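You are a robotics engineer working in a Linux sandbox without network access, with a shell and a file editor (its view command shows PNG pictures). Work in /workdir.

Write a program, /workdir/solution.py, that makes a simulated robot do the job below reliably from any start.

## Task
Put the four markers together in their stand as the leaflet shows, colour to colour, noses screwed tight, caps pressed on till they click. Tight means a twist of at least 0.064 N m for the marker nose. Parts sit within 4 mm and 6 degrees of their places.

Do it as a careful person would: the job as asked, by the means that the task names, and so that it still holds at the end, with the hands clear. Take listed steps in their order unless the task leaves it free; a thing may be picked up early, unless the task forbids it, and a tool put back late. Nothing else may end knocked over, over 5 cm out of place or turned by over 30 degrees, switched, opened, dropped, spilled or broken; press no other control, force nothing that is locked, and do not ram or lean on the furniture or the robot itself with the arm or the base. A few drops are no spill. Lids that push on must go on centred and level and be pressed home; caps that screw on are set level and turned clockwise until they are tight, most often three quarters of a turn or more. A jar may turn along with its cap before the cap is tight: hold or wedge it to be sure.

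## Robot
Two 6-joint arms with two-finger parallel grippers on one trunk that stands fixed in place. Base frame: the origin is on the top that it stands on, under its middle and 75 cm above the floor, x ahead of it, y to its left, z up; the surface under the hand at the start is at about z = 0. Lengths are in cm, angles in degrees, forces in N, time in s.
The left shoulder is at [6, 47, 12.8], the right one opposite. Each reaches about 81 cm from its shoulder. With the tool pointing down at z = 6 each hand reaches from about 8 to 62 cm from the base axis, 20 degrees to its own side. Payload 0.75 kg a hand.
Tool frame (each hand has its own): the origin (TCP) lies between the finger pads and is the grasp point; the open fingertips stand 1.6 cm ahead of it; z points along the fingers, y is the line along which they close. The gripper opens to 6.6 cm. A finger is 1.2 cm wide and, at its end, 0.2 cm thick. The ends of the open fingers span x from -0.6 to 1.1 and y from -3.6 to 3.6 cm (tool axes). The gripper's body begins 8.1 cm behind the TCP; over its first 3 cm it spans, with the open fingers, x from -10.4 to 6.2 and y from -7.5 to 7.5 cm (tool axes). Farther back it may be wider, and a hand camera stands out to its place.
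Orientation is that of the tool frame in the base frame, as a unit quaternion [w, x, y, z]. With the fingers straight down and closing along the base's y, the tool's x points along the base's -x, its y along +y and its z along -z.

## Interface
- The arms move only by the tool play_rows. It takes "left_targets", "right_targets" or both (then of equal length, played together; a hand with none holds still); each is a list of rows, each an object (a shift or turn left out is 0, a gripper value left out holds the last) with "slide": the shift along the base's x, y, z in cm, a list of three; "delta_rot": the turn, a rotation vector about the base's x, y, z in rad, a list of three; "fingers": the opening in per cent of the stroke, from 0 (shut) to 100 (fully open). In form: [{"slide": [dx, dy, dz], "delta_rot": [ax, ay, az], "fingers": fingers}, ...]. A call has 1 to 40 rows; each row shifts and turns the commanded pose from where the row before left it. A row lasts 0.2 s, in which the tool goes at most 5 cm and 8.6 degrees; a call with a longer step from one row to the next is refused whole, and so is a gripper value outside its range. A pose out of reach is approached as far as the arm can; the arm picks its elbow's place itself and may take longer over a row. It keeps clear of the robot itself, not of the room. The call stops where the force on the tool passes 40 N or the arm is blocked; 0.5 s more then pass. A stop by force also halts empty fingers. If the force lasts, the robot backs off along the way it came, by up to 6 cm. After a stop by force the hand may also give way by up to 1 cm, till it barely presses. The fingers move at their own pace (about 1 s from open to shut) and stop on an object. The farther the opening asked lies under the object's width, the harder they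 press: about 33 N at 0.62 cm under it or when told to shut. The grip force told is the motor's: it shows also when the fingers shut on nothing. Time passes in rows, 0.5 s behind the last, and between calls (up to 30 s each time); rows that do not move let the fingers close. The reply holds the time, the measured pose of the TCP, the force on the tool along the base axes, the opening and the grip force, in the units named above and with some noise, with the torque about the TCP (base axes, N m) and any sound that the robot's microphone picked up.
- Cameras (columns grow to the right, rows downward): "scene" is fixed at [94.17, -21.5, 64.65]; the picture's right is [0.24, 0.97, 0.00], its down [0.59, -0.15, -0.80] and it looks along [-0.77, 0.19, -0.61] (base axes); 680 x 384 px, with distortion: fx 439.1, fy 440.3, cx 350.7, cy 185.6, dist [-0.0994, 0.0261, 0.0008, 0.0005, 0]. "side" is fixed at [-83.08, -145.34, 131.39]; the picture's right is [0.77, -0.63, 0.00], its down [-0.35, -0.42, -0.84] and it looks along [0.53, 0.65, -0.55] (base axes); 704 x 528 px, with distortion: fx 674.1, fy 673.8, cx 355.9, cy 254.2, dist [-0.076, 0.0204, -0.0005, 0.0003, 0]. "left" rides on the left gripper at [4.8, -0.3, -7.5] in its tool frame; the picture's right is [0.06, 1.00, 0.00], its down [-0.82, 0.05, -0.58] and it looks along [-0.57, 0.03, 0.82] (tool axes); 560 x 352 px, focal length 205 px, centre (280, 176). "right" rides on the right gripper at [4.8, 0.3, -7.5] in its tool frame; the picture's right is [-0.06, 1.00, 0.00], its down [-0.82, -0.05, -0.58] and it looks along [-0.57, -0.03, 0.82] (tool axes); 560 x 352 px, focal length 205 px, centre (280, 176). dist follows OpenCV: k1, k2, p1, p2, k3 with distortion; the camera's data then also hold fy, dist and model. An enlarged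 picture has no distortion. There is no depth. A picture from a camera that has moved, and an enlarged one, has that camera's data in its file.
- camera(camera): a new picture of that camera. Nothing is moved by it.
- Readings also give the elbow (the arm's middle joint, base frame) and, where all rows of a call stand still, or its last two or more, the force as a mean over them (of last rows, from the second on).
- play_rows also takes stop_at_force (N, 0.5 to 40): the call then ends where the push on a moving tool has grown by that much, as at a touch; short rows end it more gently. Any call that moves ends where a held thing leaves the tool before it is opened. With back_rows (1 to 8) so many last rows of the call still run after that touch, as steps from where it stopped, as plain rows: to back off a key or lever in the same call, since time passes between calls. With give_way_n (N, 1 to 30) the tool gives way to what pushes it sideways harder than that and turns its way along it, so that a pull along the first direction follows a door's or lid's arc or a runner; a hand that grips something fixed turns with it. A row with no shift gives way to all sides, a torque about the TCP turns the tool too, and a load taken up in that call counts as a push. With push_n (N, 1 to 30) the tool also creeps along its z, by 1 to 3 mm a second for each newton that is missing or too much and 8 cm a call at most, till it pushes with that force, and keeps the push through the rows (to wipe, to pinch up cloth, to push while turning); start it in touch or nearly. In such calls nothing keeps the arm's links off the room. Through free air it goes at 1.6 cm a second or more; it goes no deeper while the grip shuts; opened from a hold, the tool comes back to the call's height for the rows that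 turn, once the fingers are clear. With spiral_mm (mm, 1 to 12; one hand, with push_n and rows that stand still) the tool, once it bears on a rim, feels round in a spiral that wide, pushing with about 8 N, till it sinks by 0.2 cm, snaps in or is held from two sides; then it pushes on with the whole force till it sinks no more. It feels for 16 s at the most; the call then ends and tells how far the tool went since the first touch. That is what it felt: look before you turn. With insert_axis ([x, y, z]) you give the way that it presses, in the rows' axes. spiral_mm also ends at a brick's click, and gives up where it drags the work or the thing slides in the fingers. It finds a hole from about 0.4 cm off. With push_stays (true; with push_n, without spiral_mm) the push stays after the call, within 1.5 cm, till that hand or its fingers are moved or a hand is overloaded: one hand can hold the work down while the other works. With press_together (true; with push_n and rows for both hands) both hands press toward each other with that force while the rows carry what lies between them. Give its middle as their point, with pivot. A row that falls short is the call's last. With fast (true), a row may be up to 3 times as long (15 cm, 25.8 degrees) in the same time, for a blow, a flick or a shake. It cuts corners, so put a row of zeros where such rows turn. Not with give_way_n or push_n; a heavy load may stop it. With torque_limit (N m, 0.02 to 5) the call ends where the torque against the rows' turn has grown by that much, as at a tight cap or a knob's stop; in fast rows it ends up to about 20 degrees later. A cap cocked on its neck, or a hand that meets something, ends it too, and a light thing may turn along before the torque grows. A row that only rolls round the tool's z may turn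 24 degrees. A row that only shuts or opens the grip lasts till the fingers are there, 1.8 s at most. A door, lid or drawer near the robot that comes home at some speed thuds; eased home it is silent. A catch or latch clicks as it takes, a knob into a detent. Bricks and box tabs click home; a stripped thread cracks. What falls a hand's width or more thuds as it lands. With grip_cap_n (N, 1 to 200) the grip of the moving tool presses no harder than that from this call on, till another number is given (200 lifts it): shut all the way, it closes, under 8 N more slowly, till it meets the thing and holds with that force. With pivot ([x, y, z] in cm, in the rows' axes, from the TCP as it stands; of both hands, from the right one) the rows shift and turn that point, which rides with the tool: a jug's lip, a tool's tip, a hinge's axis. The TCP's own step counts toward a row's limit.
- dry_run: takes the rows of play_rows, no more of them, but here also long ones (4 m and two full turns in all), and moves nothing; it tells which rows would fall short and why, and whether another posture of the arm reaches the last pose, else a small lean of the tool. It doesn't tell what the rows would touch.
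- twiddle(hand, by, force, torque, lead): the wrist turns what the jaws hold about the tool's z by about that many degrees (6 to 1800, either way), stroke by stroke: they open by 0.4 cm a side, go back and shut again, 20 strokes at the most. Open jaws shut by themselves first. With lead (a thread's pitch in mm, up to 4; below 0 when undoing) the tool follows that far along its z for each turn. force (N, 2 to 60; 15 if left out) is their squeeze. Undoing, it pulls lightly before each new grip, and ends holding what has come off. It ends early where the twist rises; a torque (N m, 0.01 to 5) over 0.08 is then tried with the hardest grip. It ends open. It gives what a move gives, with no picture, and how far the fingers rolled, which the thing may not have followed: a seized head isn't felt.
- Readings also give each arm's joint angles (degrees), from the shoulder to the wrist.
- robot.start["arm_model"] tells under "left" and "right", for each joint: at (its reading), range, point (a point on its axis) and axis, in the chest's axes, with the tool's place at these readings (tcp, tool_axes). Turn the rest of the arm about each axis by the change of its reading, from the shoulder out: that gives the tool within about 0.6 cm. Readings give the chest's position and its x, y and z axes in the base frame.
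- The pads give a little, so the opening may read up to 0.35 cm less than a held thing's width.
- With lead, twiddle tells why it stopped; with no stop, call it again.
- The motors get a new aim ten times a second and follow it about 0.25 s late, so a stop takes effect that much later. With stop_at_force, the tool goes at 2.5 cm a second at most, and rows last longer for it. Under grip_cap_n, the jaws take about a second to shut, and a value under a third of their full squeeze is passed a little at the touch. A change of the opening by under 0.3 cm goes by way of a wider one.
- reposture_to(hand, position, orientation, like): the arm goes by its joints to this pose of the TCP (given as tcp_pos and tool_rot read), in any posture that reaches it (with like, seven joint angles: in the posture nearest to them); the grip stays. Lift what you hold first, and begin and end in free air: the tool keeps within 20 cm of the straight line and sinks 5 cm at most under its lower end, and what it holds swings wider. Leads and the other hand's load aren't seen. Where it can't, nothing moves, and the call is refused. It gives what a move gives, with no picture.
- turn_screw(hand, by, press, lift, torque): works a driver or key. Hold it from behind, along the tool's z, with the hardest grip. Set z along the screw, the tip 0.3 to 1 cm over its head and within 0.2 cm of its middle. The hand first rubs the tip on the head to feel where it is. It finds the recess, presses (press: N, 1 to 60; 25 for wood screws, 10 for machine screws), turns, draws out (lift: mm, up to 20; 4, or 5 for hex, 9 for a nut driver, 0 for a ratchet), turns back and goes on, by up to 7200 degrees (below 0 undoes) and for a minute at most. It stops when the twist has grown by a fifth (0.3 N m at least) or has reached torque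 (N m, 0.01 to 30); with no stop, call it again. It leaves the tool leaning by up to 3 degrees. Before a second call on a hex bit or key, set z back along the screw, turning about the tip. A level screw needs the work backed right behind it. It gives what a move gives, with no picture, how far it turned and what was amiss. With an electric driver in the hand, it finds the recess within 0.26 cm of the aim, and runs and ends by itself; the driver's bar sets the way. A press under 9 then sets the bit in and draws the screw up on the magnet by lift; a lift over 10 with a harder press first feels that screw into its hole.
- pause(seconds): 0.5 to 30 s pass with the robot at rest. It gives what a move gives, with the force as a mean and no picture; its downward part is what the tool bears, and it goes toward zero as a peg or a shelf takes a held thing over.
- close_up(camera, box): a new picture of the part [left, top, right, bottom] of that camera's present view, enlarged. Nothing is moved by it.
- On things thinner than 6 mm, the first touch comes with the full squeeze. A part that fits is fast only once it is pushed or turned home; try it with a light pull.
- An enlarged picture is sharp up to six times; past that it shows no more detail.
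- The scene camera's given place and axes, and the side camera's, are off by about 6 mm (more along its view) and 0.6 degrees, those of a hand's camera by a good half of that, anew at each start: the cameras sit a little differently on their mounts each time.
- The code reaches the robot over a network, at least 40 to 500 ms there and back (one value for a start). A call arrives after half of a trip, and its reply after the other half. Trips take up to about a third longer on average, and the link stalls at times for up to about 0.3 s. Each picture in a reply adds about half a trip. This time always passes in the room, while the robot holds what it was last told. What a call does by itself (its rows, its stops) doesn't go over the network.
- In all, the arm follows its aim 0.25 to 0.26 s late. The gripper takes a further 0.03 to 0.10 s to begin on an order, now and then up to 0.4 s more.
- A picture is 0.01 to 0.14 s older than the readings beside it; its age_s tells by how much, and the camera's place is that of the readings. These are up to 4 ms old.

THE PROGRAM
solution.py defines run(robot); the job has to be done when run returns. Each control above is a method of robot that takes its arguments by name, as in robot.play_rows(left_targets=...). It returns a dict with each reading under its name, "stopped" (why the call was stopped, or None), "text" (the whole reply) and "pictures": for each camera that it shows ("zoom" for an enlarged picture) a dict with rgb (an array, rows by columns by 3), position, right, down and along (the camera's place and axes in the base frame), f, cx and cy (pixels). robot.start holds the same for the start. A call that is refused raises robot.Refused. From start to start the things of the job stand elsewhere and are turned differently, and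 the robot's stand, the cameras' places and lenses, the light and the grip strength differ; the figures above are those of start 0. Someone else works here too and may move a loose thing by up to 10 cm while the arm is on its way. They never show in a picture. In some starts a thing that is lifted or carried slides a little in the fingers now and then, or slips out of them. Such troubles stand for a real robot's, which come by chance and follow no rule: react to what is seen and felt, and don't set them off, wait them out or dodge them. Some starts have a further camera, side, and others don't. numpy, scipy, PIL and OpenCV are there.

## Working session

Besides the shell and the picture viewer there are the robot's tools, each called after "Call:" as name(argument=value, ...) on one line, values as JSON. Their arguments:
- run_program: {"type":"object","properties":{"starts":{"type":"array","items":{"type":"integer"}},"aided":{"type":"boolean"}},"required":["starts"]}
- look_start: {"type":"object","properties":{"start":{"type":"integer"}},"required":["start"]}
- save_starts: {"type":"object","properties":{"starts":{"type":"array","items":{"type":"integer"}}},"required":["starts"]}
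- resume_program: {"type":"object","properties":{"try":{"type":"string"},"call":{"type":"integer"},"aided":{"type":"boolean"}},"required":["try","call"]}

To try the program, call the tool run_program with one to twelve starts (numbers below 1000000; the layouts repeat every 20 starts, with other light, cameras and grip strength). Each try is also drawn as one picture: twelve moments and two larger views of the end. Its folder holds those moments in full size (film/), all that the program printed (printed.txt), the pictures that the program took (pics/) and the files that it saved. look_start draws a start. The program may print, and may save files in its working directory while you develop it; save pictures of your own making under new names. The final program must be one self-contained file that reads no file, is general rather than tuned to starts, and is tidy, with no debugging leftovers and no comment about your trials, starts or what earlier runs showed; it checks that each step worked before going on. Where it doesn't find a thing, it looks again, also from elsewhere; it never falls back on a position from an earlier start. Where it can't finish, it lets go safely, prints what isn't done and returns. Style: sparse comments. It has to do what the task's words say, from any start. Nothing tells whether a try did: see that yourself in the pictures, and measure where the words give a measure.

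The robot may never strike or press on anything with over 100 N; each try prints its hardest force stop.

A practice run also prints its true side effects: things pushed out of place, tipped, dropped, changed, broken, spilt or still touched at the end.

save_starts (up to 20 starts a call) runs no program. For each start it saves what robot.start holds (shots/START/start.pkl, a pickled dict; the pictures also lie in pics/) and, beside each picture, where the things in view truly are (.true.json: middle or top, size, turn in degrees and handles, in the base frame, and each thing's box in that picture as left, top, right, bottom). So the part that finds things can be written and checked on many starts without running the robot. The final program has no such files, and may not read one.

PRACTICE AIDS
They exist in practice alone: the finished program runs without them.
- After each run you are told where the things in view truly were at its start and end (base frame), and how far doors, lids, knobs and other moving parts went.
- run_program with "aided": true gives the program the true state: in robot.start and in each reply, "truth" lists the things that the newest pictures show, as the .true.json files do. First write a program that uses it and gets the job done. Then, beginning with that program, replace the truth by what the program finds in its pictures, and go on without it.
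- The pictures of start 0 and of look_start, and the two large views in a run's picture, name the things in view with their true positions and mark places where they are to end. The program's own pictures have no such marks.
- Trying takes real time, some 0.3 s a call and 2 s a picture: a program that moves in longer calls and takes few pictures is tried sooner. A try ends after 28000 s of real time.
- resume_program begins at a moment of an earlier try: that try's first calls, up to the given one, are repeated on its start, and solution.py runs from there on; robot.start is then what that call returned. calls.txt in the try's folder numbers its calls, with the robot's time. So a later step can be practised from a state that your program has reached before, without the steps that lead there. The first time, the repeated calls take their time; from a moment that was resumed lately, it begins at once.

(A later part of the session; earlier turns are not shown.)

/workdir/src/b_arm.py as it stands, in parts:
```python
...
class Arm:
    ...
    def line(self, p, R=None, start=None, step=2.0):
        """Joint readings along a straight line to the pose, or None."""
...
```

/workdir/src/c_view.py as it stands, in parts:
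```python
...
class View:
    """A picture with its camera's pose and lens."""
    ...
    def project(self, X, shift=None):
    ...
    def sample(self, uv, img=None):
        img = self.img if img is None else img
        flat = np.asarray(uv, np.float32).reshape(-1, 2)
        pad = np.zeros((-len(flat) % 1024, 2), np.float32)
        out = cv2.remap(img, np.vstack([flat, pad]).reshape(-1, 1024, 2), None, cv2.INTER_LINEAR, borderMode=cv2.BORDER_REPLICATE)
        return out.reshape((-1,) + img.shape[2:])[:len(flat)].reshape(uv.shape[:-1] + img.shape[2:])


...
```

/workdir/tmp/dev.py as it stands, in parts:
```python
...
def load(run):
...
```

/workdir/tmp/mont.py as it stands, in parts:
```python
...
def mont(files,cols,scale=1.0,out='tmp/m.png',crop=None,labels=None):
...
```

```bash
cd /workdir; cat exp/common.py exp/lib2.py exp/e6.py; cat tmp/dev.py tmp/show.py tmp/mont.py
```

```text
import pickle
np.set_printoptions(precision=2,suppress=True,linewidth=190)
class X:
    def __init__(s,robot):
        s.robot=robot;s.A={k:Arm(robot,k) for k in SIDES};s.L,s.R=s.A['left'],s.A['right'];s.log=[]
        for a in s.A.values(): find_mount(a)
        s.truth=robot.start.get('truth')
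    def go(s,a,p,yaw,lean=0,**kw):
        q=a.solve(np.array(p,float),attitude(yaw*DEG,lean*DEG),None)
        assert q is not None,(a.side,p,yaw,lean)
        if not a.follow([q],**kw): print('STOP',a.stopped)
    def pic(s,a,tag,at=None,zoom=1):
        if zoom==1: r=s.robot.camera(camera=a.side);p=r['pictures'][a.side]
        else:
            C,R=a.camera_pose(a.q);Y=(np.array(at)-C)@R;u=Y[:2]/Y[2]*205.3+[280,176]
            h=np.array([280,176])/zoom;u=np.clip(u,h,np.array([560,352])-h)
            r=s.robot.close_up(camera=a.side,box=[int(v) for v in np.r_[u-h,u+h]]);p=r['pictures']['zoom']
        v=View(p,a);s.truth=r.get('truth');s.log.append(dict(tag=tag,pic=p,side=a.side,cal=a.cal.copy(),reply={k:b.reply for k,b in s.A.items()},cals={k:b.cal.copy() for k,b in s.A.items()},truth=s.truth))
        return v
    def near(s,name,xy):
        T=[t for t in s.truth if t['name']==name];t=min(T,key=lambda t:norm(np.array(t['centre'][:2])-xy[:2]))
        return {k:t[k] for k in('centre','yaw','tilt')}
    def calib(s):
        t=[t for t in s.truth if t['name']=='marker stand'][0];s.st=st=Stand(t['centre'],t['yaw']*DEG);V=[]
        s.go(s.L,[22,34,28],-40);s.go(s.R,[22,-34,28],40)
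        for a in (s.L,s.R):
            rad=a.radial(st.o)
            for dy,r,z in((-70,-7,19),(0,-9,17),(70,-7,19),(20,-14,26)):
                p=st.o+level(rad)*min(r,44-a.reach(st.o))-level(rad+dy*DEG)*2;p[2]=z
                s.go(a,p,rad/DEG+dy,0,rest=1);V.append(s.pic(a,'cal'))
            s.go(a,[22,-34*a.chain.sign,28],40*a.chain.sign)
        for spread in(8,1):
            S=[sight_stand(v,st,spread) for v in V];S=[x for x in S if x]
            r=calibrate(s.A,st,S)
            for v in V:v.update()
        print('cal',np.round(r,1),st.o,t['centre'])
        s.shift=st.o-[*t['centre'][:2],3.7]
    def tell(s,a,tag):
        r=a.reply;extra=[l for l in r['text'].split('\n') if not l.startswith(('left_','right_','chest','clock','left joints','right joints'))]
        print(tag,a.pose()[0],'F',a.force,'w',a.width,r[a.side+'_gripper_force'],'T',r[a.side+'_ft_torque'],extra)
    def save(s): pickle.dump((s.robot.start,s.log,getattr(s,'st',None) and (s.st.o,s.st.R)),open('log.pkl','wb'))
def run(robot):
    x=X(robot)
    try: go(x)
    finally: x.save()
import copy
def hold(a,part):
    p,R=a.pose();a.load=part;a.rel=((part.o-p)@R,R.T@part.R)
def carry(a):
    p,R=a.pose();a.load.o=p+R@a.rel[0];a.load.R=R@a.rel[1]
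def pick(x,a,part,h,R,op):
    p=part.at(h);top=part.length-h+3.5
    a.follow([a.solve(p+UP*(top+6),R)],fingers=op)
    a.settle(p+UP*top,R,.3)
    v=x.pic(a,'pick '+part.kind,part.at(part.length*.7),2.5)
    part.sunk=[(-1,2.2)] if part.length>7 else []
    o=part.o.copy();r=refine([(v,None)],[(part,stiffness([.3,.3,.02],.3))],(10,7,5,3,2,2))[:2];part.sunk=[]
    print('pick',part.kind,part.o-o,r)
    p=part.at(h);a.settle(p+UP*(top-1.5),R,.08);a.slide(p+UP*.1,R,pace=1)
    w=a.grip(0);hold(a,part);x.tell(a,'grip')
    a.slide(a.pose()[0]+UP*(12 if part.length>7 else 16),pace=2);carry(a)
def goal(a,foot,axis,yaw):
    R=attitude(yaw*DEG,a.lean*DEG);R=turn_to(R@a.rel[1][:,2],axis)@R
    return foot-R@a.rel[0],R
def align(x,a,b,foot,target,yaw,gap=1.4):
    part=a.load
    p,R=goal(a,foot+UP*(gap+3),UP,yaw);a.follow([a.solve(p+UP*max(0,13-foot[2]-gap-3),R)]);a.slide(p,R)
    for k in range(1):
        p,R=goal(a,foot+UP*gap,UP,yaw);a.settle(p,R,.15,tip=a.rel[0]);carry(a);p,R=a.pose()
        v=x.pic(a,'own '+part.kind,part.at(1.5),1.8);w=x.pic(b,'obs '+part.kind,foot+UP*(1 if target is None else -1),3)
        x.log[-1]['bodies']=x.log[-2]['bodies']=[(q.kind,q.o.copy(),q.R.copy()) for q in (part,target) if q]
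        oth=[q for q in (part,target) if q]
        C0,R0=v.C.copy(),v.R.copy()
        for u in (v,w): refine([(u,stiffness(.3,.5))],[(x.st,None)],(14,10,7,5,3,2),oth)
        D=v.R@R0.T;part.o=v.C+D@(part.o-C0);part.R=D@part.R;v.tool=(v.C+D@(p-C0),D@R)
        h=(v.tool[0]-part.o)@part.axis
        part.sunk=[(h-1.7,part.length-.05)] if part.length>7 else []
        B=[(part,stiffness([.2,.07,.2],[.7,2,2],R,part.axis*h)),(x.st,None)]
        if target: B.append((target,stiffness(.05,1)))
        r=refine([(v,stiffness(.1,.3)),(w,stiffness(.1,.3))],B,(12,9,7,5,4,3,3))[:2];part.sunk=[]
        D=v.R@R0.T;pt,Rt=v.C+D@(p-C0),D@R
        a.rel=((part.o-pt)@Rt,Rt.T@part.R)
        t=foot if target is None else target.at(foot[2]-target.o[2])
        print('  align',np.round(r[0],2),'rel',a.rel[0],a.rel[1][:,2]/DEG,'toolerr',pt-p,rotvec(D)/DEG,'miss',part.o-t,part.axis/DEG,target and target.axis/DEG)
        x.log[-1]['fit']=x.log[-2]['fit']=([(q.kind,q.o.copy(),q.R.copy()) for q in oth],(v.C,v.R),(w.C,w.R))
        miss=part.o-t;carry(a);foot=a.load.o-miss
        if norm(miss[:2])<.05: break
    return foot
def down(x,a,foot,yaw,depths):
    for d in depths:
        p,R=goal(a,foot-UP*d,UP,yaw);a.slide(p,R,pace=.5,free=False);carry(a);x.tell(a,'in %.1f %s'%(d,a.load.o-foot))
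        if a.force[2]>11: break
def out(x,a,op=4):
    a.grip(op);a.resync();a.slide(a.pose()[0]+UP*6);a.load=None
def allof(x,xy):
    print([(t['name'],t['centre'],t['yaw'],t['tilt']) for t in x.truth if norm(np.array(t['centre'][:2])-xy[:2])<2 or 'stand' in t['name']])

def probe(x,a,f,depth=.6,tol=.05):
    txt=''
    def miss():
        nonlocal txt
        carry(a);e=f-a.load.o;r=level(a.radial(f));txt+=' (%.1f %.1f|%.1f F%.0f)'%(-10*e@r,-10*e@np.cross(UP,r),-10*e[2],a.force[2]);return e
    e=miss()
    for k in range(8):
        for j in range(5):
            h=-e[2]
            if h<.42: break
            a.nudge(.8*e,[min(.35,h-.2)]);e=miss()
        if norm(e[:2])<tol+.005*k:
            n=int((h+depth)/.12)
            ok=a.nudge(e*0,[.12]*n,stop_at_force=4);e=miss();txt+=' !' if ok else ' STOP'
            if e[2]>.25: print('probe',txt);return True
        h=-e[2];txt+=' up'
        a.nudge(.8*e,[-(1.7-h)/2]*2+[.35,.35]);e=miss()
    print('probe failed',txt)
def state(x,h):
    x.truth=x.robot.camera(camera='right')['truth']
    b,n=x.near('marker barrel',h),x.near('marker nose',h)
    return 'barrel %s y%d t%d nose %s y%d t%d rel %d'%(b['centre'],b['yaw'],b['tilt'],n['centre'],n['yaw'],n['tilt'],(b['yaw']-n['yaw'])%360)
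def go(x):
    x.calib();L,R,st=x.L,x.R,x.st;L.lean=R.lean=0
    hole=st.socket(1);print('hole',hole);S=x.shift;yaw=-30
    x.go(R,hole+[-13,-15,12],47,30)
    b=Part('barrel','red',np.array([25.3,29,.8])+S);pick(x,L,b,7,attitude(0),3.6)
    f=align(x,L,R,hole,None,yaw)
    for k in range(6):
        ok=probe(x,L,f)
        if k<5: p,Q=goal(L,f+UP*1.4,UP,yaw);L.slide(L.pose()[0]+UP*1.5,free=False);L.settle(p,Q,.3,tip=L.rel[0])
    if not ok: return
    down(x,L,f,yaw,[2.7])
    out(x,L)
    b.o,b.R=hole-UP*2.95,np.eye(3);b.sunk=[(-1,3.1)]
    L.slide(L.pose()[0]+UP*6)
    c=Part('cartridge','red',np.array([42.7,22,.8])+S);pick(x,L,c,9.3,attitude(0),3)
    f=align(x,L,R,b.at(9.5),b,yaw)
    if not probe(x,L,f): return
    down(x,L,f,yaw,[3,7.2]);out(x,L,3)
    L.slide(L.pose()[0]+UP*6)
    n=Part('nose','red',np.array([19.5,8.6,0])+S);pick(x,L,n,2.2,attitude(-90*DEG),4.5)
    f=align(x,L,R,b.at(9.5),b,yaw,2.5)
    probe(x,L,f+UP*1.4,1.9)
    if L.width<2: return
    print(state(x,hole));p,Q=L.pose();p=p-Q@[L.rel[0][0],0,0]*0+Q@[L.rel[0][0],0,0]
    first=True;stops=0
    for k,push in enumerate([3,3,6,6,6,6,10,10,10,14,14,14]):
        if not first:
            L.grip(3.5);L.resync();q=L.solve(p-UP*.08*min(k,5),Q,L.q);q[5]=120*DEG;L.follow([q],swing=8);P,Q2=L.pose(q);L.settle(P,Q2,.1);L.grip(0)
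        first=False
        z=L.pose()[1][:,2];L.play([{}]*3,push_n=push);j=L.q[5]
        L.play([{'delta_rot':list(z*15*DEG)}]*(16 if k else 8),push_n=push,torque_limit=.08+.03*stops);stops+=bool(L.stopped)
        x.tell(L,'push %d turned %d'%(push,(L.q[5]-j)/DEG));print('   ',state(x,hole))
    x.pic(R,'end',hole+UP*7,4)
import pickle,types,glob,sys,time,json
sys.path.insert(0,'/workdir/tmp')
from mont import mont
for f in sorted(glob.glob('/workdir/src/[a-y]_*.py')): exec(compile(open(f).read(),f,'exec'))
np.set_printoptions(precision=2,suppress=True,linewidth=190)
def draw(view,bodies,scale=1,col=(0,255,255),gain=1.0):
    im=cv2.resize(np.clip(view.rgb[...,::-1]*gain,0,255).astype(np.uint8),None,fx=scale,fy=scale,interpolation=cv2.INTER_CUBIC)
    for b in bodies:
        P=b.outline(view)[0];uv=view.project(P);ok=view.inside(uv);P,uv=P[ok],uv[ok]
        if not len(P): continue
        fm=finger_mask(view,uv)
        for o in bodies:
            if o is not b: fm|=o.hides(view,P)
        for u,m in zip(uv,fm): cv2.circle(im,tuple(int(x) for x in ((u+.5)*scale-.5).round()),1,(255,0,255) if m else col,-1)
    return im
def load(run):
    start,log,st=pickle.load(open(f'/workdir/runs/{run}/log.pkl','rb'));rb=types.SimpleNamespace(start=start)
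    A={s:Arm(rb,s) for s in SIDES}
    for a in A.values(): find_mount(a)
    stand=None
    if st: stand=Stand(st[0],0);stand.o,stand.R=st
    def view(i):
        e=log[i]
        for k,a in A.items(): a.cal=e['cals'][k];a.read(e['reply'][k])
        return View(e['pic'],A.get(e['side']))
    return A,stand,view,log
import sys,pickle;sys.path.insert(0,'tmp')
from mont import *
s,log,st=pickle.load(open(sys.argv[1]+'/log.pkl','rb'))
E=[(i,e) for i,e in enumerate(log) if e['tag']!='cal']
if len(sys.argv)>2: E=[(i,e) for i,e in E if eval(sys.argv[2])]
mont([np.clip(e['pic']['rgb'][...,::-1]*1.4,0,255).astype(np.uint8) for i,e in E],4 if len(E)>9 else 3,0.85 if len(E)>9 else 1,'tmp/m1.png',labels=[f"{i} {e['side']} {e['tag']}" for i,e in E])
import sys,cv2,numpy as np
def mont(files,cols,scale=1.0,out='tmp/m.png',crop=None,labels=None):
    ims=[]
    for i,f in enumerate(files):
        im=cv2.imread(f) if isinstance(f,str) else f
        if crop: im=im[crop[1]:crop[3],crop[0]:crop[2]]
        if scale!=1: im=cv2.resize(im,None,fx=scale,fy=scale,interpolation=cv2.INTER_AREA if scale<1 else cv2.INTER_CUBIC)
        im=im.copy()
        t=labels[i] if labels else (f[-28:] if isinstance(f,str) else str(i))
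        cv2.putText(im,t,(4,14),0,0.45,(0,255,255),1)
        ims.append(im)
    h=max(i.shape[0] for i in ims);w=max(i.shape[1] for i in ims)
    rows=(len(ims)+cols-1)//cols
    M=np.zeros((rows*h,cols*w,3),np.uint8)
    for i,im in enumerate(ims): M[i//cols*h:i//cols*h+im.shape[0],i%cols*w:i%cols*w+im.shape[1]]=im
    cv2.imwrite(out,M)
```

```bash
cd /workdir; cat tmp/truths.py; python3 tmp/truths.py; ls shots/0 shots/0/pics; ls runs
```

```text
import json,glob,pickle
for s in range(20):
    seen={}
    for f in glob.glob(f'shots/{s}/pics/*.true.json'):
        for t in json.load(open(f))['things']:
            seen[(t['name'],tuple(t['centre']))]=t
    d=pickle.load(open(f'shots/{s}/start.pkl','rb'))
    print('== start',s,d['left_tcp_pos'],d['right_tcp_pos'],'scene',d['pictures']['scene']['position'],list(d['pictures']), 'sh',d['arm_model']['left']['point'][1],d['chest position'])
    for n in sorted(set(k[0] for k in seen)):
        L=[t for k,t in sorted(seen.items()) if k[0]==n]
        print('  ',n,' '.join(f"{t['centre']}"+(f"y{t['yaw']:.0f}" if 'stand' in n or t['tilt'] or 'barrel' in n else '')+(f"T{t['tilt']}" if t['tilt'] else '') for t in L))
== start 0 [33.42, 11.05, 22.35] [32.08, -14.56, 22.43] scene [ 94.17 -21.5   64.65] ['scene', 'right', 'left', 'side'] sh [6.0, 47.0, 0.0] [-0.0, -0.01, 12.79]
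   ink cartridge [25.3, 22.0, 6.1] [31.1, 22.0, 6.1] [36.9, 22.0, 6.1] [42.7, 22.0, 6.1]
   marker barrel [25.3, 29.0, 5.6]y-90 [31.1, 29.0, 5.6]y-90 [36.9, 29.0, 5.6]y-90 [42.7, 29.0, 5.6]y-90
   marker nose [19.5, 8.6, 3.0] [20.1, -22.7, 3.0] [29.4, -20.0, 3.8] [46.6, -9.1, 3.0]
   marker stand [27.9, 2.9, 1.9]y-94
   nib cap [14.2, -26.1, 2.0] [18.1, -8.6, 2.0] [41.3, -35.6, 2.0]
== start 1 [32.49, 13.72, 22.51] [31.21, -16.43, 22.51] scene [  1.56 -28.88 101.22] ['scene', 'right', 'left', 'side'] sh [6.0, 47.0, 0.0] [0.0, 0.0, 12.8]
   ink cartridge [25.3, 17.0, 6.1] [31.1, 17.0, 6.1] [36.9, 17.0, 6.1] [42.7, 17.0, 6.1]
   marker barrel [25.3, 24.0, 5.6]y-90 [31.1, 24.0, 5.6]y-90 [36.9, 24.0, 5.6]y-90 [42.7, 24.0, 5.6]y-90
   marker nose [23.3, -36.1, 3.0] [32.4, -13.7, 3.0] [45.2, -42.6, 1.1]y42T108 [53.4, -27.8, 3.0]
   marker stand [23.8, 2.1, 1.9]y-27
   nib cap [36.7, -13.2, 2.0] [38.0, -32.8, 2.8] [45.2, 2.4, 2.0]
== start 2 [33.75, 10.21, 22.45] [35.78, -21.37, 22.56] scene [  9.4  -12.51 107.47] ['scene', 'right', 'left', 'side'] sh [6.0, 47.0, 0.0] [0.01, 0.0, 12.81]
   ink cartridge [20.3, 22.0, 6.1] [26.1, 22.0, 6.1] [31.9, 22.0, 6.1] [37.7, 22.0, 6.1]
   marker barrel [20.3, 29.0, 5.6]y-90 [26.1, 29.0, 5.6]y-90 [31.9, 29.0, 5.6]y-90 [37.7, 29.0, 5.6]y-90
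   marker nose [13.0, -19.1, 3.0] [20.3, -32.1, 3.0] [22.1, -16.7, 3.8] [47.4, -30.7, 3.0]
   marker stand [27.5, 0.6, 1.9]y97
   nib cap [16.7, 3.1, 2.0] [40.4, -16.3, 2.8] [45.7, -36.3, 2.0]
== start 3 [32.92, 12.53, 27.2] [33.61, -10.68, 22.39] scene [ 63.87   3.3  100.8 ] ['scene', 'right', 'left', 'side'] sh [6.0, 47.0, 0.0] [-0.01, -0.0, 12.8]
   ink cartridge [30.3, 27.0, 6.1] [36.1, 27.0, 6.1] [41.9, 27.0, 6.1] [47.7, 27.0, 6.1]
   marker barrel [30.3, 34.0, 5.6]y-90 [36.1, 34.0, 5.6]y-90 [41.9, 34.0, 5.6]y-90 [47.7, 34.0, 5.6]y-90
   marker nose [21.7, -19.7, 3.0] [34.6, -34.8, 3.0] [45.1, -6.7, 3.0] [58.5, -21.2, 3.0]
   marker stand [24.0, 5.8, 1.9]y144
   nib cap [25.0, -6.0, 1.1]y-98T90 [42.7, 1.7, 2.0] [48.2, -0.6, 2.0]
== start 4 [27.26, 9.44, 28.04] [26.82, -10.73, 27.44] scene [ 51.26  19.44 102.54] ['scene', 'right', 'left', 'side'] sh [6.0, 47.0, 0.0] [-0.01, 0.01, 12.82]
   ink cartridge [29.5, 27.0, 6.1] [35.3, 27.0, 6.1] [41.1, 27.1, 6.1] [46.9, 27.1, 6.1]
   marker barrel [29.4, 34.0, 5.6]y-89 [35.2, 34.0, 5.6]y-89 [41.0, 34.1, 5.6]y-89 [46.8, 34.1, 5.6]y-89
   marker nose [18.0, -19.0, 1.1]y46T108 [29.5, -8.2, 3.0] [38.5, -33.7, 3.0] [46.1, 13.2, 3.0]
   marker stand [35.4, 0.3, 1.9]y0
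   nib cap [31.8, -21.8, 2.8] [38.7, -8.2, 2.0] [46.5, -32.7, 2.0]
== start 5 [34.04, 9.21, 22.47] [32.92, -12.69, 24.68] scene [ 52.65  -2.2  138.92] ['scene', 'right', 'left', 'side'] sh [6.0, 47.0, 0.0] [0.0, -0.0, 12.79]
   ink cartridge [25.3, 22.0, 6.1] [31.1, 22.0, 6.1] [36.9, 22.0, 6.1] [42.7, 22.0, 6.1]
   marker barrel [25.3, 29.0, 5.6]y-90 [31.1, 29.0, 5.6]y-90 [36.9, 29.0, 5.6]y-90 [42.7, 29.0, 5.6]y-90
   marker nose [25.5, -34.2, 3.0] [28.0, -27.5, 3.8] [35.7, -30.9, 3.0] [45.2, 0.1, 3.0]
   marker stand [27.3, -4.3, 1.9]y-180
   nib cap [37.6, 13.0, 2.0] [39.0, -23.8, 2.8] [53.4, -30.6, 2.0]
== start 6 [33.48, 11.0, 22.35] [32.98, -12.58, 22.39] scene [-24.37  -0.49 134.53] ['scene', 'right', 'left', 'side'] sh [6.0, 47.0, 0.0] [-0.01, -0.0, 12.78]
   ink cartridge [20.3, 17.0, 6.1] [26.1, 17.0, 6.1] [31.9, 17.0, 6.1] [37.7, 17.0, 6.1]
   marker barrel [20.3, 24.0, 5.6]y-90 [26.1, 24.0, 5.6]y-90 [31.9, 24.0, 5.6]y-90 [37.7, 24.0, 5.6]y-90
   marker nose [13.2, -7.9, 3.0] [29.8, -40.5, 1.1]y-8T107 [33.1, -11.9, 3.0] [41.8, -13.8, 3.0]
   marker stand [23.3, -3.9, 1.9]y-96
   nib cap [43.2, -6.5, 2.0] [45.1, -27.9, 2.0] [48.3, -36.6, 2.0]
== start 7 [34.13, 8.74, 26.01] [35.41, -21.89, 22.49] scene [ -2.2  -11.86  98.86] ['scene', 'right', 'left', 'side'] sh [6.0, 47.0, 0.0] [-0.01, -0.02, 12.81]
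   ink cartridge [30.4, 17.2, 6.1] [36.2, 17.1, 6.1] [42.0, 17.1, 6.1] [47.8, 17.1, 6.1]
   marker barrel [30.5, 24.2, 5.6]y-90 [36.3, 24.1, 5.6]y-90 [42.1, 24.1, 5.6]y-90 [47.9, 24.1, 5.6]y-90
   marker nose [22.5, 0.8, 3.0] [22.6, -5.0, 3.0] [24.4, -20.6, 3.0] [55.6, -28.0, 3.0]
   marker stand [33.9, -3.6, 1.9]y-89
   nib cap [34.6, -20.4, 2.8] [42.9, -9.6, 2.0] [44.8, -24.0, 2.8]
== start 8 [32.97, 12.4, 22.51] [31.81, -15.22, 22.54] scene [  9.02 -34.08  96.3 ] ['scene', 'right', 'left', 'side'] sh [6.0, 47.0, 0.0] [-0.02, 0.01, 12.8]
   ink cartridge [30.3, 17.0, 6.1] [36.1, 17.0, 6.1] [41.9, 17.0, 6.1] [47.7, 17.0, 6.1]
   marker barrel [30.3, 24.0, 5.6]y-90 [36.1, 24.0, 5.6]y-90 [41.9, 24.0, 5.6]y-90 [47.7, 24.0, 5.6]y-90
   marker nose [23.0, -19.7, 3.0] [45.3, 0.7, 3.0] [46.1, -29.1, 3.8] [51.6, 5.6, 3.0]
   marker stand [22.2, -3.0, 1.9]y35
   nib cap [25.3, -39.7, 2.0] [32.2, -35.0, 1.1]y177T90 [50.4, -10.6, 2.0]
== start 9 [31.65, 15.62, 25.89] [32.88, -12.74, 22.47] scene [ 46.86   1.64 138.46] ['scene', 'right', 'left', 'side'] sh [6.0, 47.0, 0.0] [-0.01, -0.01, 12.8]
   ink cartridge [25.3, 22.0, 6.1] [31.1, 22.0, 6.1] [36.9, 22.0, 6.1] [42.7, 22.0, 6.1]
   marker barrel [25.3, 29.0, 5.6]y-90 [31.1, 29.0, 5.6]y-90 [36.9, 29.0, 5.6]y-90 [42.7, 29.0, 5.6]y-90
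   marker nose [17.2, -23.3, 3.0] [34.4, -20.0, 3.8] [39.8, -22.6, 3.8] [40.6, -7.3, 3.0]
   marker stand [31.6, 6.6, 1.9]y-175
   nib cap [19.0, -10.2, 2.0] [35.5, -7.0, 2.0] [51.6, -22.3, 2.0]
== start 10 [35.82, 21.49, 22.55] [33.59, -10.62, 22.45] scene [ 13.19 -14.85 100.92] ['scene', 'right', 'left', 'side'] sh [6.0, 47.0, 0.0] [-0.0, 0.01, 12.8]
   ink cartridge [30.3, 17.0, 6.1] [36.1, 17.0, 6.1] [41.9, 17.0, 6.1] [47.7, 17.0, 6.1]
   marker barrel [30.3, 24.0, 5.6]y-90 [36.1, 24.0, 5.6]y-90 [41.9, 24.0, 5.6]y-90 [47.7, 24.0, 5.6]y-90
   marker nose [43.2, 8.7, 3.0] [45.1, -18.2, 3.0] [48.9, 0.3, 3.0] [49.3, 8.4, 3.0]
   marker stand [33.7, -10.5, 1.9]y1
   nib cap [25.4, -18.3, 2.0] [42.8, -39.9, 2.0] [56.9, -28.2, 2.0]
== start 11 [34.12, 8.89, 22.45] [30.54, -17.74, 27.69] scene [ 66.87  -8.01 104.52] ['scene', 'right', 'left', 'side'] sh [6.0, 47.0, 0.0] [-0.01, 0.0, 12.81]
   ink cartridge [30.3, 17.0, 6.1] [36.1, 17.0, 6.1] [41.9, 17.0, 6.1] [47.7, 17.0, 6.1]
   marker barrel [30.3, 24.0, 5.6]y-90 [36.1, 24.0, 5.6]y-90 [41.9, 24.0, 5.6]y-90 [47.7, 24.0, 5.6]y-90
   marker nose [32.8, -41.2, 3.0] [33.8, 9.8, 3.0] [44.1, -28.9, 3.8] [49.5, -30.9, 3.8]
   marker stand [35.2, 0.2, 1.9]y173
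   nib cap [25.2, -40.0, 2.0] [31.2, -14.5, 2.0] [32.4, -22.7, 2.8]
== start 12 [36.8, 19.56, 22.5] [27.49, -8.7, 26.69] scene [ 43.42  -0.51 142.46] ['scene', 'right', 'left', 'side'] sh [6.0, 47.0, 0.0] [-0.01, -0.01, 12.8]
   ink cartridge [29.7, 27.0, 6.1] [35.5, 27.0, 6.1] [41.3, 27.1, 6.1] [47.1, 27.1, 6.1]
   marker barrel [29.7, 34.0, 5.6]y-90 [35.5, 34.0, 5.6]y-90 [41.3, 34.1, 5.6]y-90 [47.1, 34.1, 5.6]y-90
   marker nose [18.5, 1.0, 3.0] [34.1, -33.5, 3.0] [43.0, -0.4, 3.0] [49.4, 0.7, 3.0]
   marker stand [32.7, 7.6, 1.9]y101
   nib cap [22.9, -20.9, 2.0] [48.9, -25.6, 2.0] [52.2, -30.4, 2.0]
== start 13 [36.19, 32.38, 29.14] [28.8, 0.34, 22.27] scene [ -5.89  10.56 102.85] ['scene', 'right', 'left', 'side'] sh [6.0, 47.0, 0.0] [0.01, 0.0, 12.8]
   ink cartridge [20.3, 27.0, 6.1] [26.1, 27.0, 6.1] [31.9, 27.0, 6.1] [37.7, 27.0, 6.1]
   marker barrel [20.3, 34.0, 5.6]y-90 [26.1, 34.0, 5.6]y-90 [31.9, 34.0, 5.6]y-90 [37.7, 34.0, 5.6]y-90
   marker nose [15.7, -28.8, 3.0] [28.7, -2.9, 3.0] [35.1, -18.6, 3.8] [44.3, -18.7, 3.0]
   marker stand [15.6, 12.4, 1.9]y10
   nib cap [12.6, -0.5, 2.0] [31.2, -31.1, 2.0] [35.1, -4.4, 2.0]
== start 14 [38.14, 46.22, 28.22] [28.92, -0.48, 22.47] scene [ -9.33  13.61 107.7 ] ['scene', 'right', 'left', 'side'] sh [6.0, 47.0, 0.0] [-0.02, 0.0, 12.81]
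   ink cartridge [25.3, 27.0, 6.1] [31.1, 27.0, 6.1] [36.9, 27.0, 6.1] [42.7, 27.0, 6.1]
   marker barrel [25.3, 34.0, 5.6]y-90 [31.1, 34.0, 5.6]y-90 [36.9, 34.0, 5.6]y-90 [42.7, 34.0, 5.6]y-90
   marker nose [16.1, -13.5, 1.1]y-127T108 [23.9, 0.5, 3.0] [45.0, 12.6, 3.0] [49.6, -32.0, 3.0]
   marker stand [20.7, 13.7, 1.9]y-165
   nib cap [20.2, -24.8, 1.1]y-32T90 [29.8, -2.0, 2.0] [45.2, 4.4, 2.0]
== start 15 [30.27, 18.27, 28.95] [26.26, -11.92, 28.32] scene [  0.77 -21.78 101.  ] ['scene', 'right', 'left', 'side'] sh [6.0, 47.0, 0.0] [0.01, 0.01, 12.8]
   ink cartridge [25.3, 22.0, 6.1] [31.1, 22.0, 6.1] [36.9, 22.0, 6.1] [42.7, 22.0, 6.1]
   marker barrel [25.3, 29.0, 5.6]y-90 [31.1, 29.0, 5.6]y-90 [36.9, 29.0, 5.6]y-90 [42.7, 29.0, 5.6]y-90
   marker nose [18.2, -3.0, 3.0] [22.2, -26.9, 3.8] [36.5, -37.8, 3.0] [37.0, -32.4, 3.0]
   marker stand [21.0, 9.2, 1.9]y-165
   nib cap [17.9, -17.2, 2.0] [29.2, -26.2, 2.8] [40.1, -23.6, 2.8]
== start 16 [32.55, 13.66, 27.33] [31.79, -15.28, 22.54] scene [ -6.7    6.02 100.56] ['scene', 'right', 'left', 'side'] sh [6.0, 47.0, 0.0] [0.0, -0.02, 12.8]
   ink cartridge [20.3, 22.0, 6.1] [26.1, 22.0, 6.1] [31.9, 22.0, 6.1] [37.7, 22.0, 6.1]
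   marker barrel [20.3, 29.0, 5.6]y-90 [26.1, 29.0, 5.6]y-90 [31.9, 29.0, 5.6]y-90 [37.7, 29.0, 5.6]y-90
   marker nose [19.5, -10.5, 3.0] [23.6, -25.6, 3.8] [35.9, -32.4, 3.0] [46.7, -25.4, 3.0]
   marker stand [23.2, 6.7, 1.9]y16
   nib cap [28.9, -16.1, 2.8] [32.6, -7.3, 2.0] [34.0, -24.8, 2.8]
== start 17 [32.1, 14.7, 27.3] [31.34, -16.0, 22.53] scene [ 47.41 -18.2  102.9 ] ['scene', 'right', 'left', 'side'] sh [6.0, 47.0, 0.0] [-0.0, -0.0, 12.79]
   ink cartridge [30.3, 17.0, 6.1] [36.1, 17.0, 6.1] [41.9, 17.0, 6.1] [47.7, 17.0, 6.1]
   marker barrel [30.3, 24.0, 5.6]y-90 [36.1, 24.0, 5.6]y-90 [41.9, 24.0, 5.6]y-90 [47.7, 24.0, 5.6]y-90
   marker nose [22.6, -28.5, 3.0] [39.0, 7.1, 3.0] [39.5, -19.4, 3.8] [46.8, -10.0, 3.0]
   marker stand [28.6, -4.5, 1.9]y160
   nib cap [26.5, -23.3, 2.8] [52.6, -24.4, 1.2]y102T90 [56.8, -32.2, 2.0]
== start 18 [35.75, 21.5, 22.54] [33.25, -11.74, 22.44] scene [-14.09   8.6  100.25] ['scene', 'right', 'left', 'side'] sh [6.0, 47.0, 0.0] [0.01, -0.01, 12.82]
   ink cartridge [20.3, 22.0, 6.1] [26.1, 22.0, 6.1] [31.9, 22.0, 6.1] [37.7, 22.0, 6.1]
   marker barrel [20.3, 29.0, 5.6]y-90 [26.1, 29.0, 5.6]y-90 [31.9, 29.0, 5.6]y-90 [37.7, 29.0, 5.6]y-90
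   marker nose [13.3, -20.7, 3.0] [30.2, -10.1, 3.0] [38.4, 12.3, 3.0] [38.9, -16.1, 3.8]
   marker stand [26.1, 1.4, 1.9]y-174
   nib cap [18.6, -31.0, 1.1]y-178T90 [20.4, -15.4, 2.8] [35.8, -23.1, 2.8]
== start 19 [37.72, 28.52, 22.48] [27.53, -8.43, 26.46] scene [ 26.4    9.09 108.04] ['scene', 'right', 'left', 'side'] sh [6.0, 47.0, 0.0] [0.0, 0.0, 12.8]
   ink cartridge [20.6, 22.1, 6.1] [26.4, 22.0, 6.1] [32.2, 21.8, 6.1] [38.0, 21.7, 6.1]
   marker barrel [20.8, 29.1, 5.6]y-91 [26.6, 29.0, 5.6]y-91 [32.4, 28.8, 5.6]y-91 [38.2, 28.7, 5.6]y-91
   marker nose [14.7, 7.9, 3.0] [29.5, -40.6, 3.0] [33.5, -32.9, 3.0] [33.5, -1.5, 3.0]
   marker stand [24.5, 1.4, 1.9]y-95
   nib cap [15.8, -9.9, 2.0] [36.5, 14.6, 2.0] [39.9, 9.7, 2.0]
shots/0:
pics
start.pkl

shots/0/pics:
000_left.json
000_left.png
000_left.true.json
000_right.json
000_right.png
000_right.true.json
000_scene.json
000_scene.png
000_scene.true.json
000_side.json
000_side.png
000_side.true.json
002_start6
003_start6
004_start0
004_start5
004_start7
005_start0
005_start7
006_start0
007_start0
008_start0
009_start0
009_start20
010_start20
011_start0
011_start20
012_start0
012_start20
013_start0
014_start0
014_start20
```

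View /workdir/start0/pics/000_scene.png

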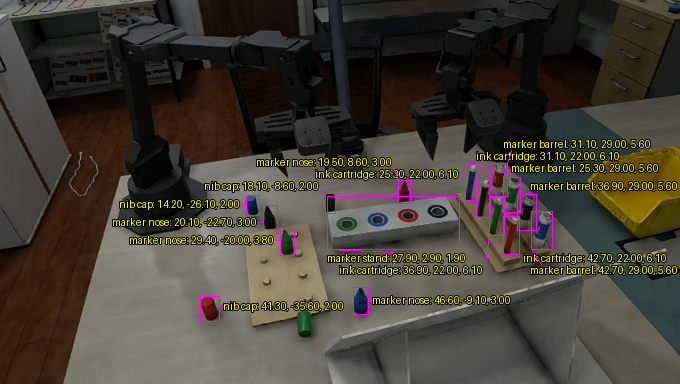

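```bash
cd /workdir; cat > tmp/t8.py <<'E'
from dev import *
ims=[]
for s in range(20):
    d=pickle.load(open(f'shots/{s}/start.pkl','rb'));v=View(d['pictures']['scene'])
    X,Y=np.meshgrid(np.arange(0,90,.3),np.arange(60,-60,-.3),indexing='xy')
    P=np.stack([X,Y,0*X],-1);im=np.clip(v.sample(v.project(P),v.rgb)[...,::-1]*1.5,0,255).astype(np.uint8).copy()
    for x in range(0,90,10): cv2.line(im,(int(x/.3),0),(int(x/.3),8),(0,255,255))
    for x in (50,60,70): cv2.line(im,(int(x/.3),0),(int(x/.3),400),(0,155,155))
    cv2.line(im,(0,200),(300,200),(0,155,155))
    ims.append(im)
mont(ims,7,.9,'tmp/m1.png',labels=[str(i) for i in range(20)])
E
cd tmp; sed -i "s#f'shots#f'/workdir/shots#; s#'tmp/m1.png'#'/workdir/tmp/m1.png'#" t8.py; python3 t8.py
```

```text
(no output)
```

View /workdir/tmp/m1.png

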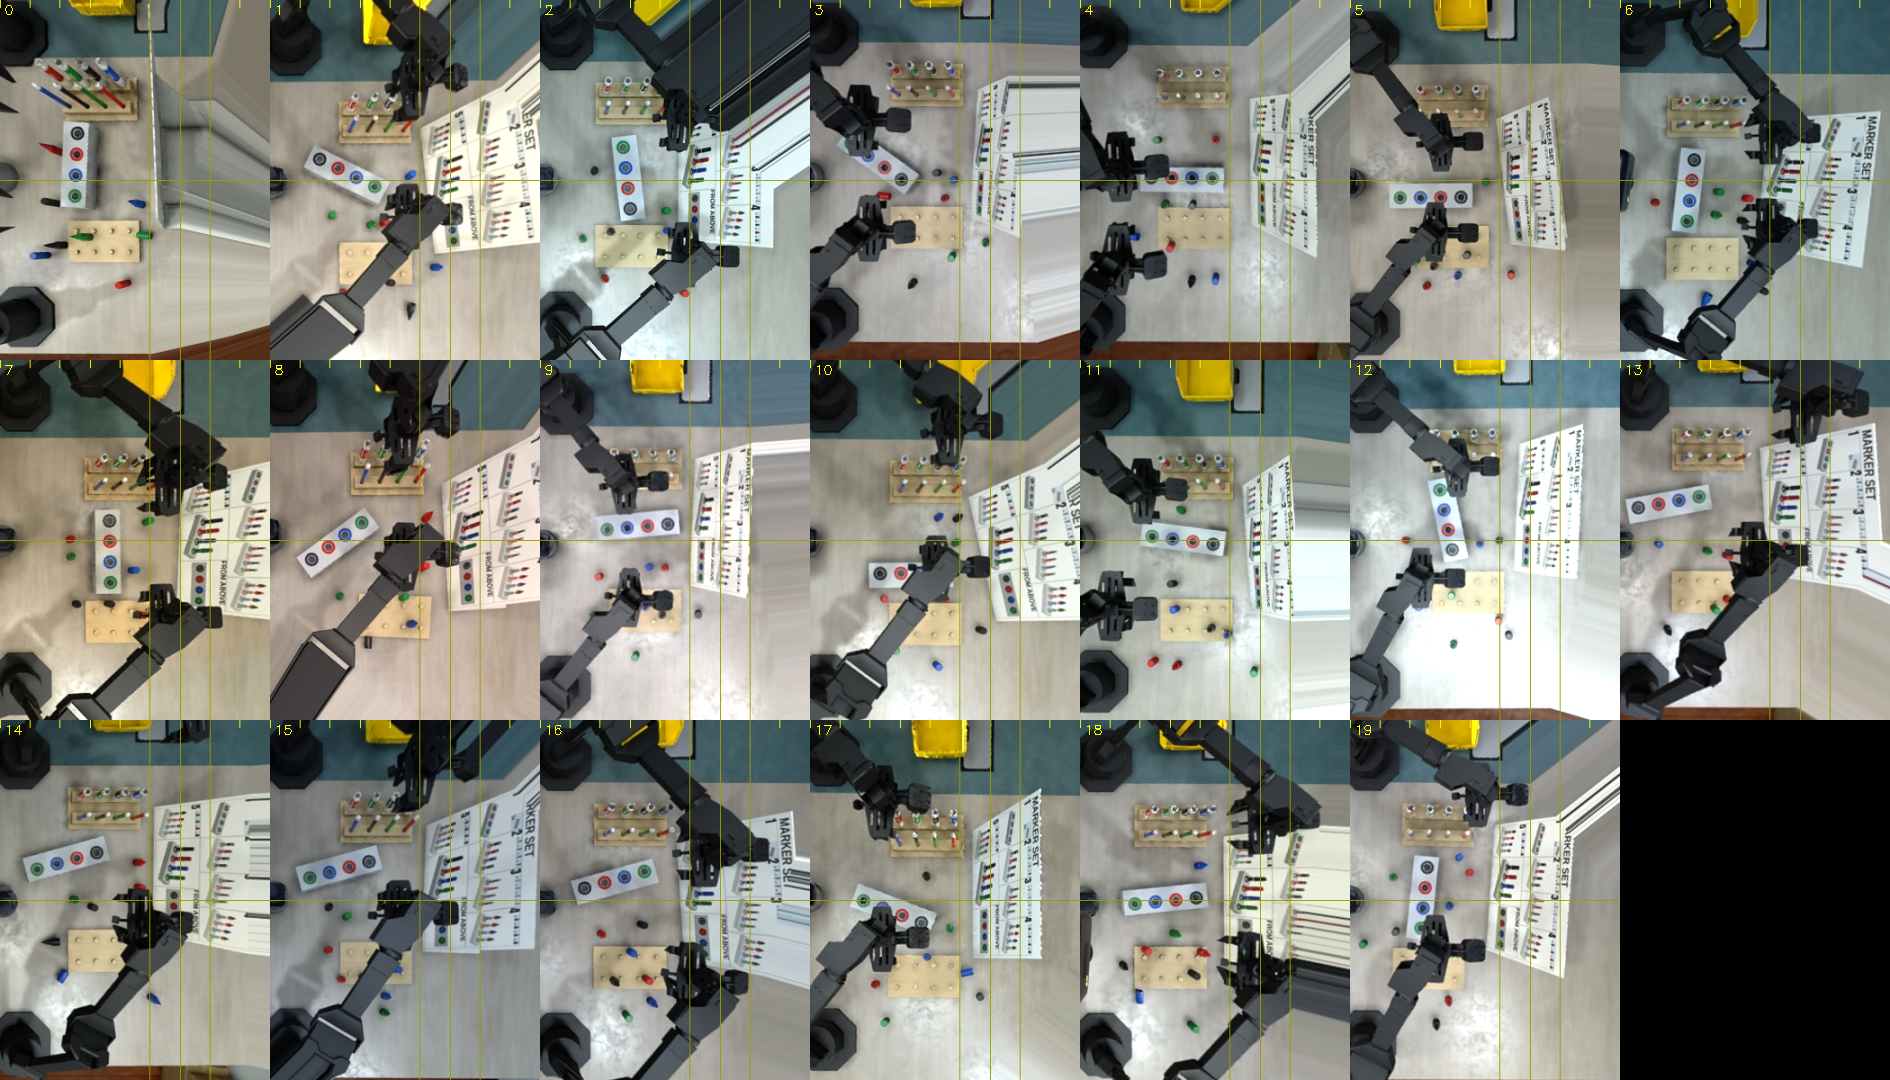

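Call:
save_starts(starts=[20,40,60])

```text
shots/20: start.pkl, pics/000_scene.true.json, pics/000_right.true.json, pics/000_left.true.json, pics/000_side.true.json
shots/40: start.pkl, pics/000_scene.true.json, pics/000_right.true.json, pics/000_left.true.json, pics/000_side.true.json
shots/60: start.pkl, pics/000_scene.true.json, pics/000_right.true.json, pics/000_left.true.json, pics/000_side.true.json
```

```bash
cd /workdir; python3 -c "
import pickle
for s in (0,20,40,60):
    d=pickle.load(open(f'shots/{s}/start.pkl','rb'));print(s,d['pictures']['scene']['position'],d['pictures']['scene']['f'],list(d['pictures']))
print(d['arm_model']['left']['range'])
import cv2;print(cv2.__version__,cv2.SIFT_create)
"; tail -30 runs/014_start0/printed.txt | cut -c1-260
```

```text
0 [ 94.17 -21.5   64.65] 439.1 ['scene', 'right', 'left', 'side']
20 [-6.98 -4.62 98.65] 412.4 ['scene', 'right', 'left', 'side']
40 [ 12.32 -19.61 102.12] 365.4 ['scene', 'right', 'left', 'side']
60 [-15.77  -5.21 132.7 ] 487.5 ['scene', 'right', 'left', 'side']
[[-175.0, 175.0], [-104.0, 70.0], [0.0, 0.0], [2.0, 178.0], [-175.0, 175.0], [-105.0, 126.0], [-175.0, 175.0]]
4.12.0 <built-in function SIFT_create>
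in 7.2 [-0.02  0.06 -7.21] [28.78  6.53 12.38] F [ 0.4 -0.3  2.2] w 1.21 33.1 T [0.13, 0.04, 0.0] []
pick nose [-0.04 -0.05  0.  ] ([np.float64(0.6458333333333334)], [144])
grip [19.57  8.81  2.12] F [ 1.2 -0.8  5.2] w 2.45 32.7 T [0.13, 0.13, 0.0] []
  align [0.61 0.99 0.78] rel [-0.25  0.05  2.08] [  0.89  -0.24 -57.29] toolerr [ 0.02 -0.11 -0.01] [ 0.01 -0.01 -0.1 ] miss [ 0.12 -0.03  2.57] [-1.    0.26 57.29] [-0.53  0.07 57.29]
probe  (0.8 0.9|11.7 F1) (0.6 1.0|8.9 F3) (-0.9 0.5|3.6 F1) up (-0.4 0.2|9.4 F0) (1.0 0.0|8.2 F1) (0.1 -0.1|4.0 F1) (-1.6 -1.0|-15.6 F-1) STOP
barrel [28.7, 6.2, 5.5] y-131 t0 nose [28.6, 6.3, 13.0] y131 t0 rel 98
push 3 turned -120 [29.18  6.56 12.09] F [2.5 2.  2.8] w 2.46 33.1 T [-0.4, -0.4, 0.06] []
    barrel [28.7, 6.2, 5.5] y-134 t1 nose [28.8, 6.3, 13.0] y13 t1 rel 213
push 3 turned -238 [28.8   6.18 11.81] F [ 3.1 -4.9  7.7] w 2.44 32.7 T [-0.06, -0.06, 0.02] []
    barrel [28.7, 6.2, 5.4] y-144 t1 nose [28.8, 6.1, 12.8] y136 t1 rel 80
push 6 turned -238 [29.02  6.26 11.73] F [ 2.9 -3.1 12.7] w 2.4 32.7 T [0.07, -0.12, 0.03] []
    barrel [28.8, 6.2, 5.5] y-149 t2 nose [29.1, 6.2, 12.7] y-105 t2 rel 316
push 6 turned -238 [28.72  6.17 11.43] F [ 1.8 -3.3  9.1] w 2.47 32.9 T [-0.04, -0.12, 0.0] []
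    barrel [28.7, 6.2, 5.4] y-155 t1 nose [28.7, 6.1, 12.5] y13 t1 rel 192
push 6 turned -238 [28.97  6.13 11.49] F [ 3.3 -4.8 10.6] w 2.46 33.2 T [-0.04, -0.05, 0.03] []
    barrel [28.8, 6.1, 5.5] y-160 t2 nose [29.1, 6.1, 12.4] y137 t2 rel 63
push 6 turned -238 [28.85  6.14 11.47] F [ 1.1 -4.2  6.5] w 2.38 32.7 T [-0.23, -0.11, 0.03] []
    barrel [28.7, 6.2, 5.5] y-20 t2 nose [29.0, 6.0, 12.4] y-105 t2 rel 85
push 10 turned -238 [28.91  6.08 11.7 ] F [ 2.7 -5.4 12.5] w 2.49 33.2 T [-0.01, 0.01, 0.05] []
    barrel [28.8, 6.1, 5.5] y100 t2 nose [28.9, 6.0, 12.4] y15 t2 rel 85
push 10 turned -238 [28.95  6.11 11.49] F [ 2.6 -4.1 12.9] w 2.38 33.2 T [0.0, 0.02, 0.08] []
    barrel [28.8, 6.1, 5.5] y-131 t2 nose [29.0, 6.0, 12.4] y144 t2 rel 85
push 10 turned -140 [29.02  6.26 11.68] F [ 1.5 -4.3  3.8] w 2.47 33.3 T [0.27, -0.02, -0.04] ['stopped in row 11 (left hand): the torque grew by the amount asked; the commanded pose is now the measured one']
    barrel [28.8, 6.2, 5.5] y95 t2 nose [28.9, 6.4, 12.4] y10 t2 rel 85
push 14 turned -237 [28.8   6.08 11.51] F [ 1.9 -1.8 15.4] w 2.47 33.2 T [0.03, -0.01, 0.1] []
    barrel [28.8, 6.1, 5.4] y-139 t1 nose [28.9, 6.0, 12.4] y133 t1 rel 88
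push 14 turned -238 [28.88  6.07 11.62] F [ 1.3 -1.3 14.2] w 2.37 32.9 T [0.11, -0.06, 0.07] []
    barrel [28.8, 6.1, 5.4] y18 t1 nose [28.9, 6.0, 12.4] y-71 t1 rel 89
push 14 turned -238 [28.85  6.14 11.6 ] F [ 1.3 -2.4 16.1] w 2.46 32.7 T [0.07, -0.06, 0.12] []
    barrel [28.8, 6.1, 5.4] y137 t1 nose [28.8, 6.0, 12.4] y48 t1 rel 89
```

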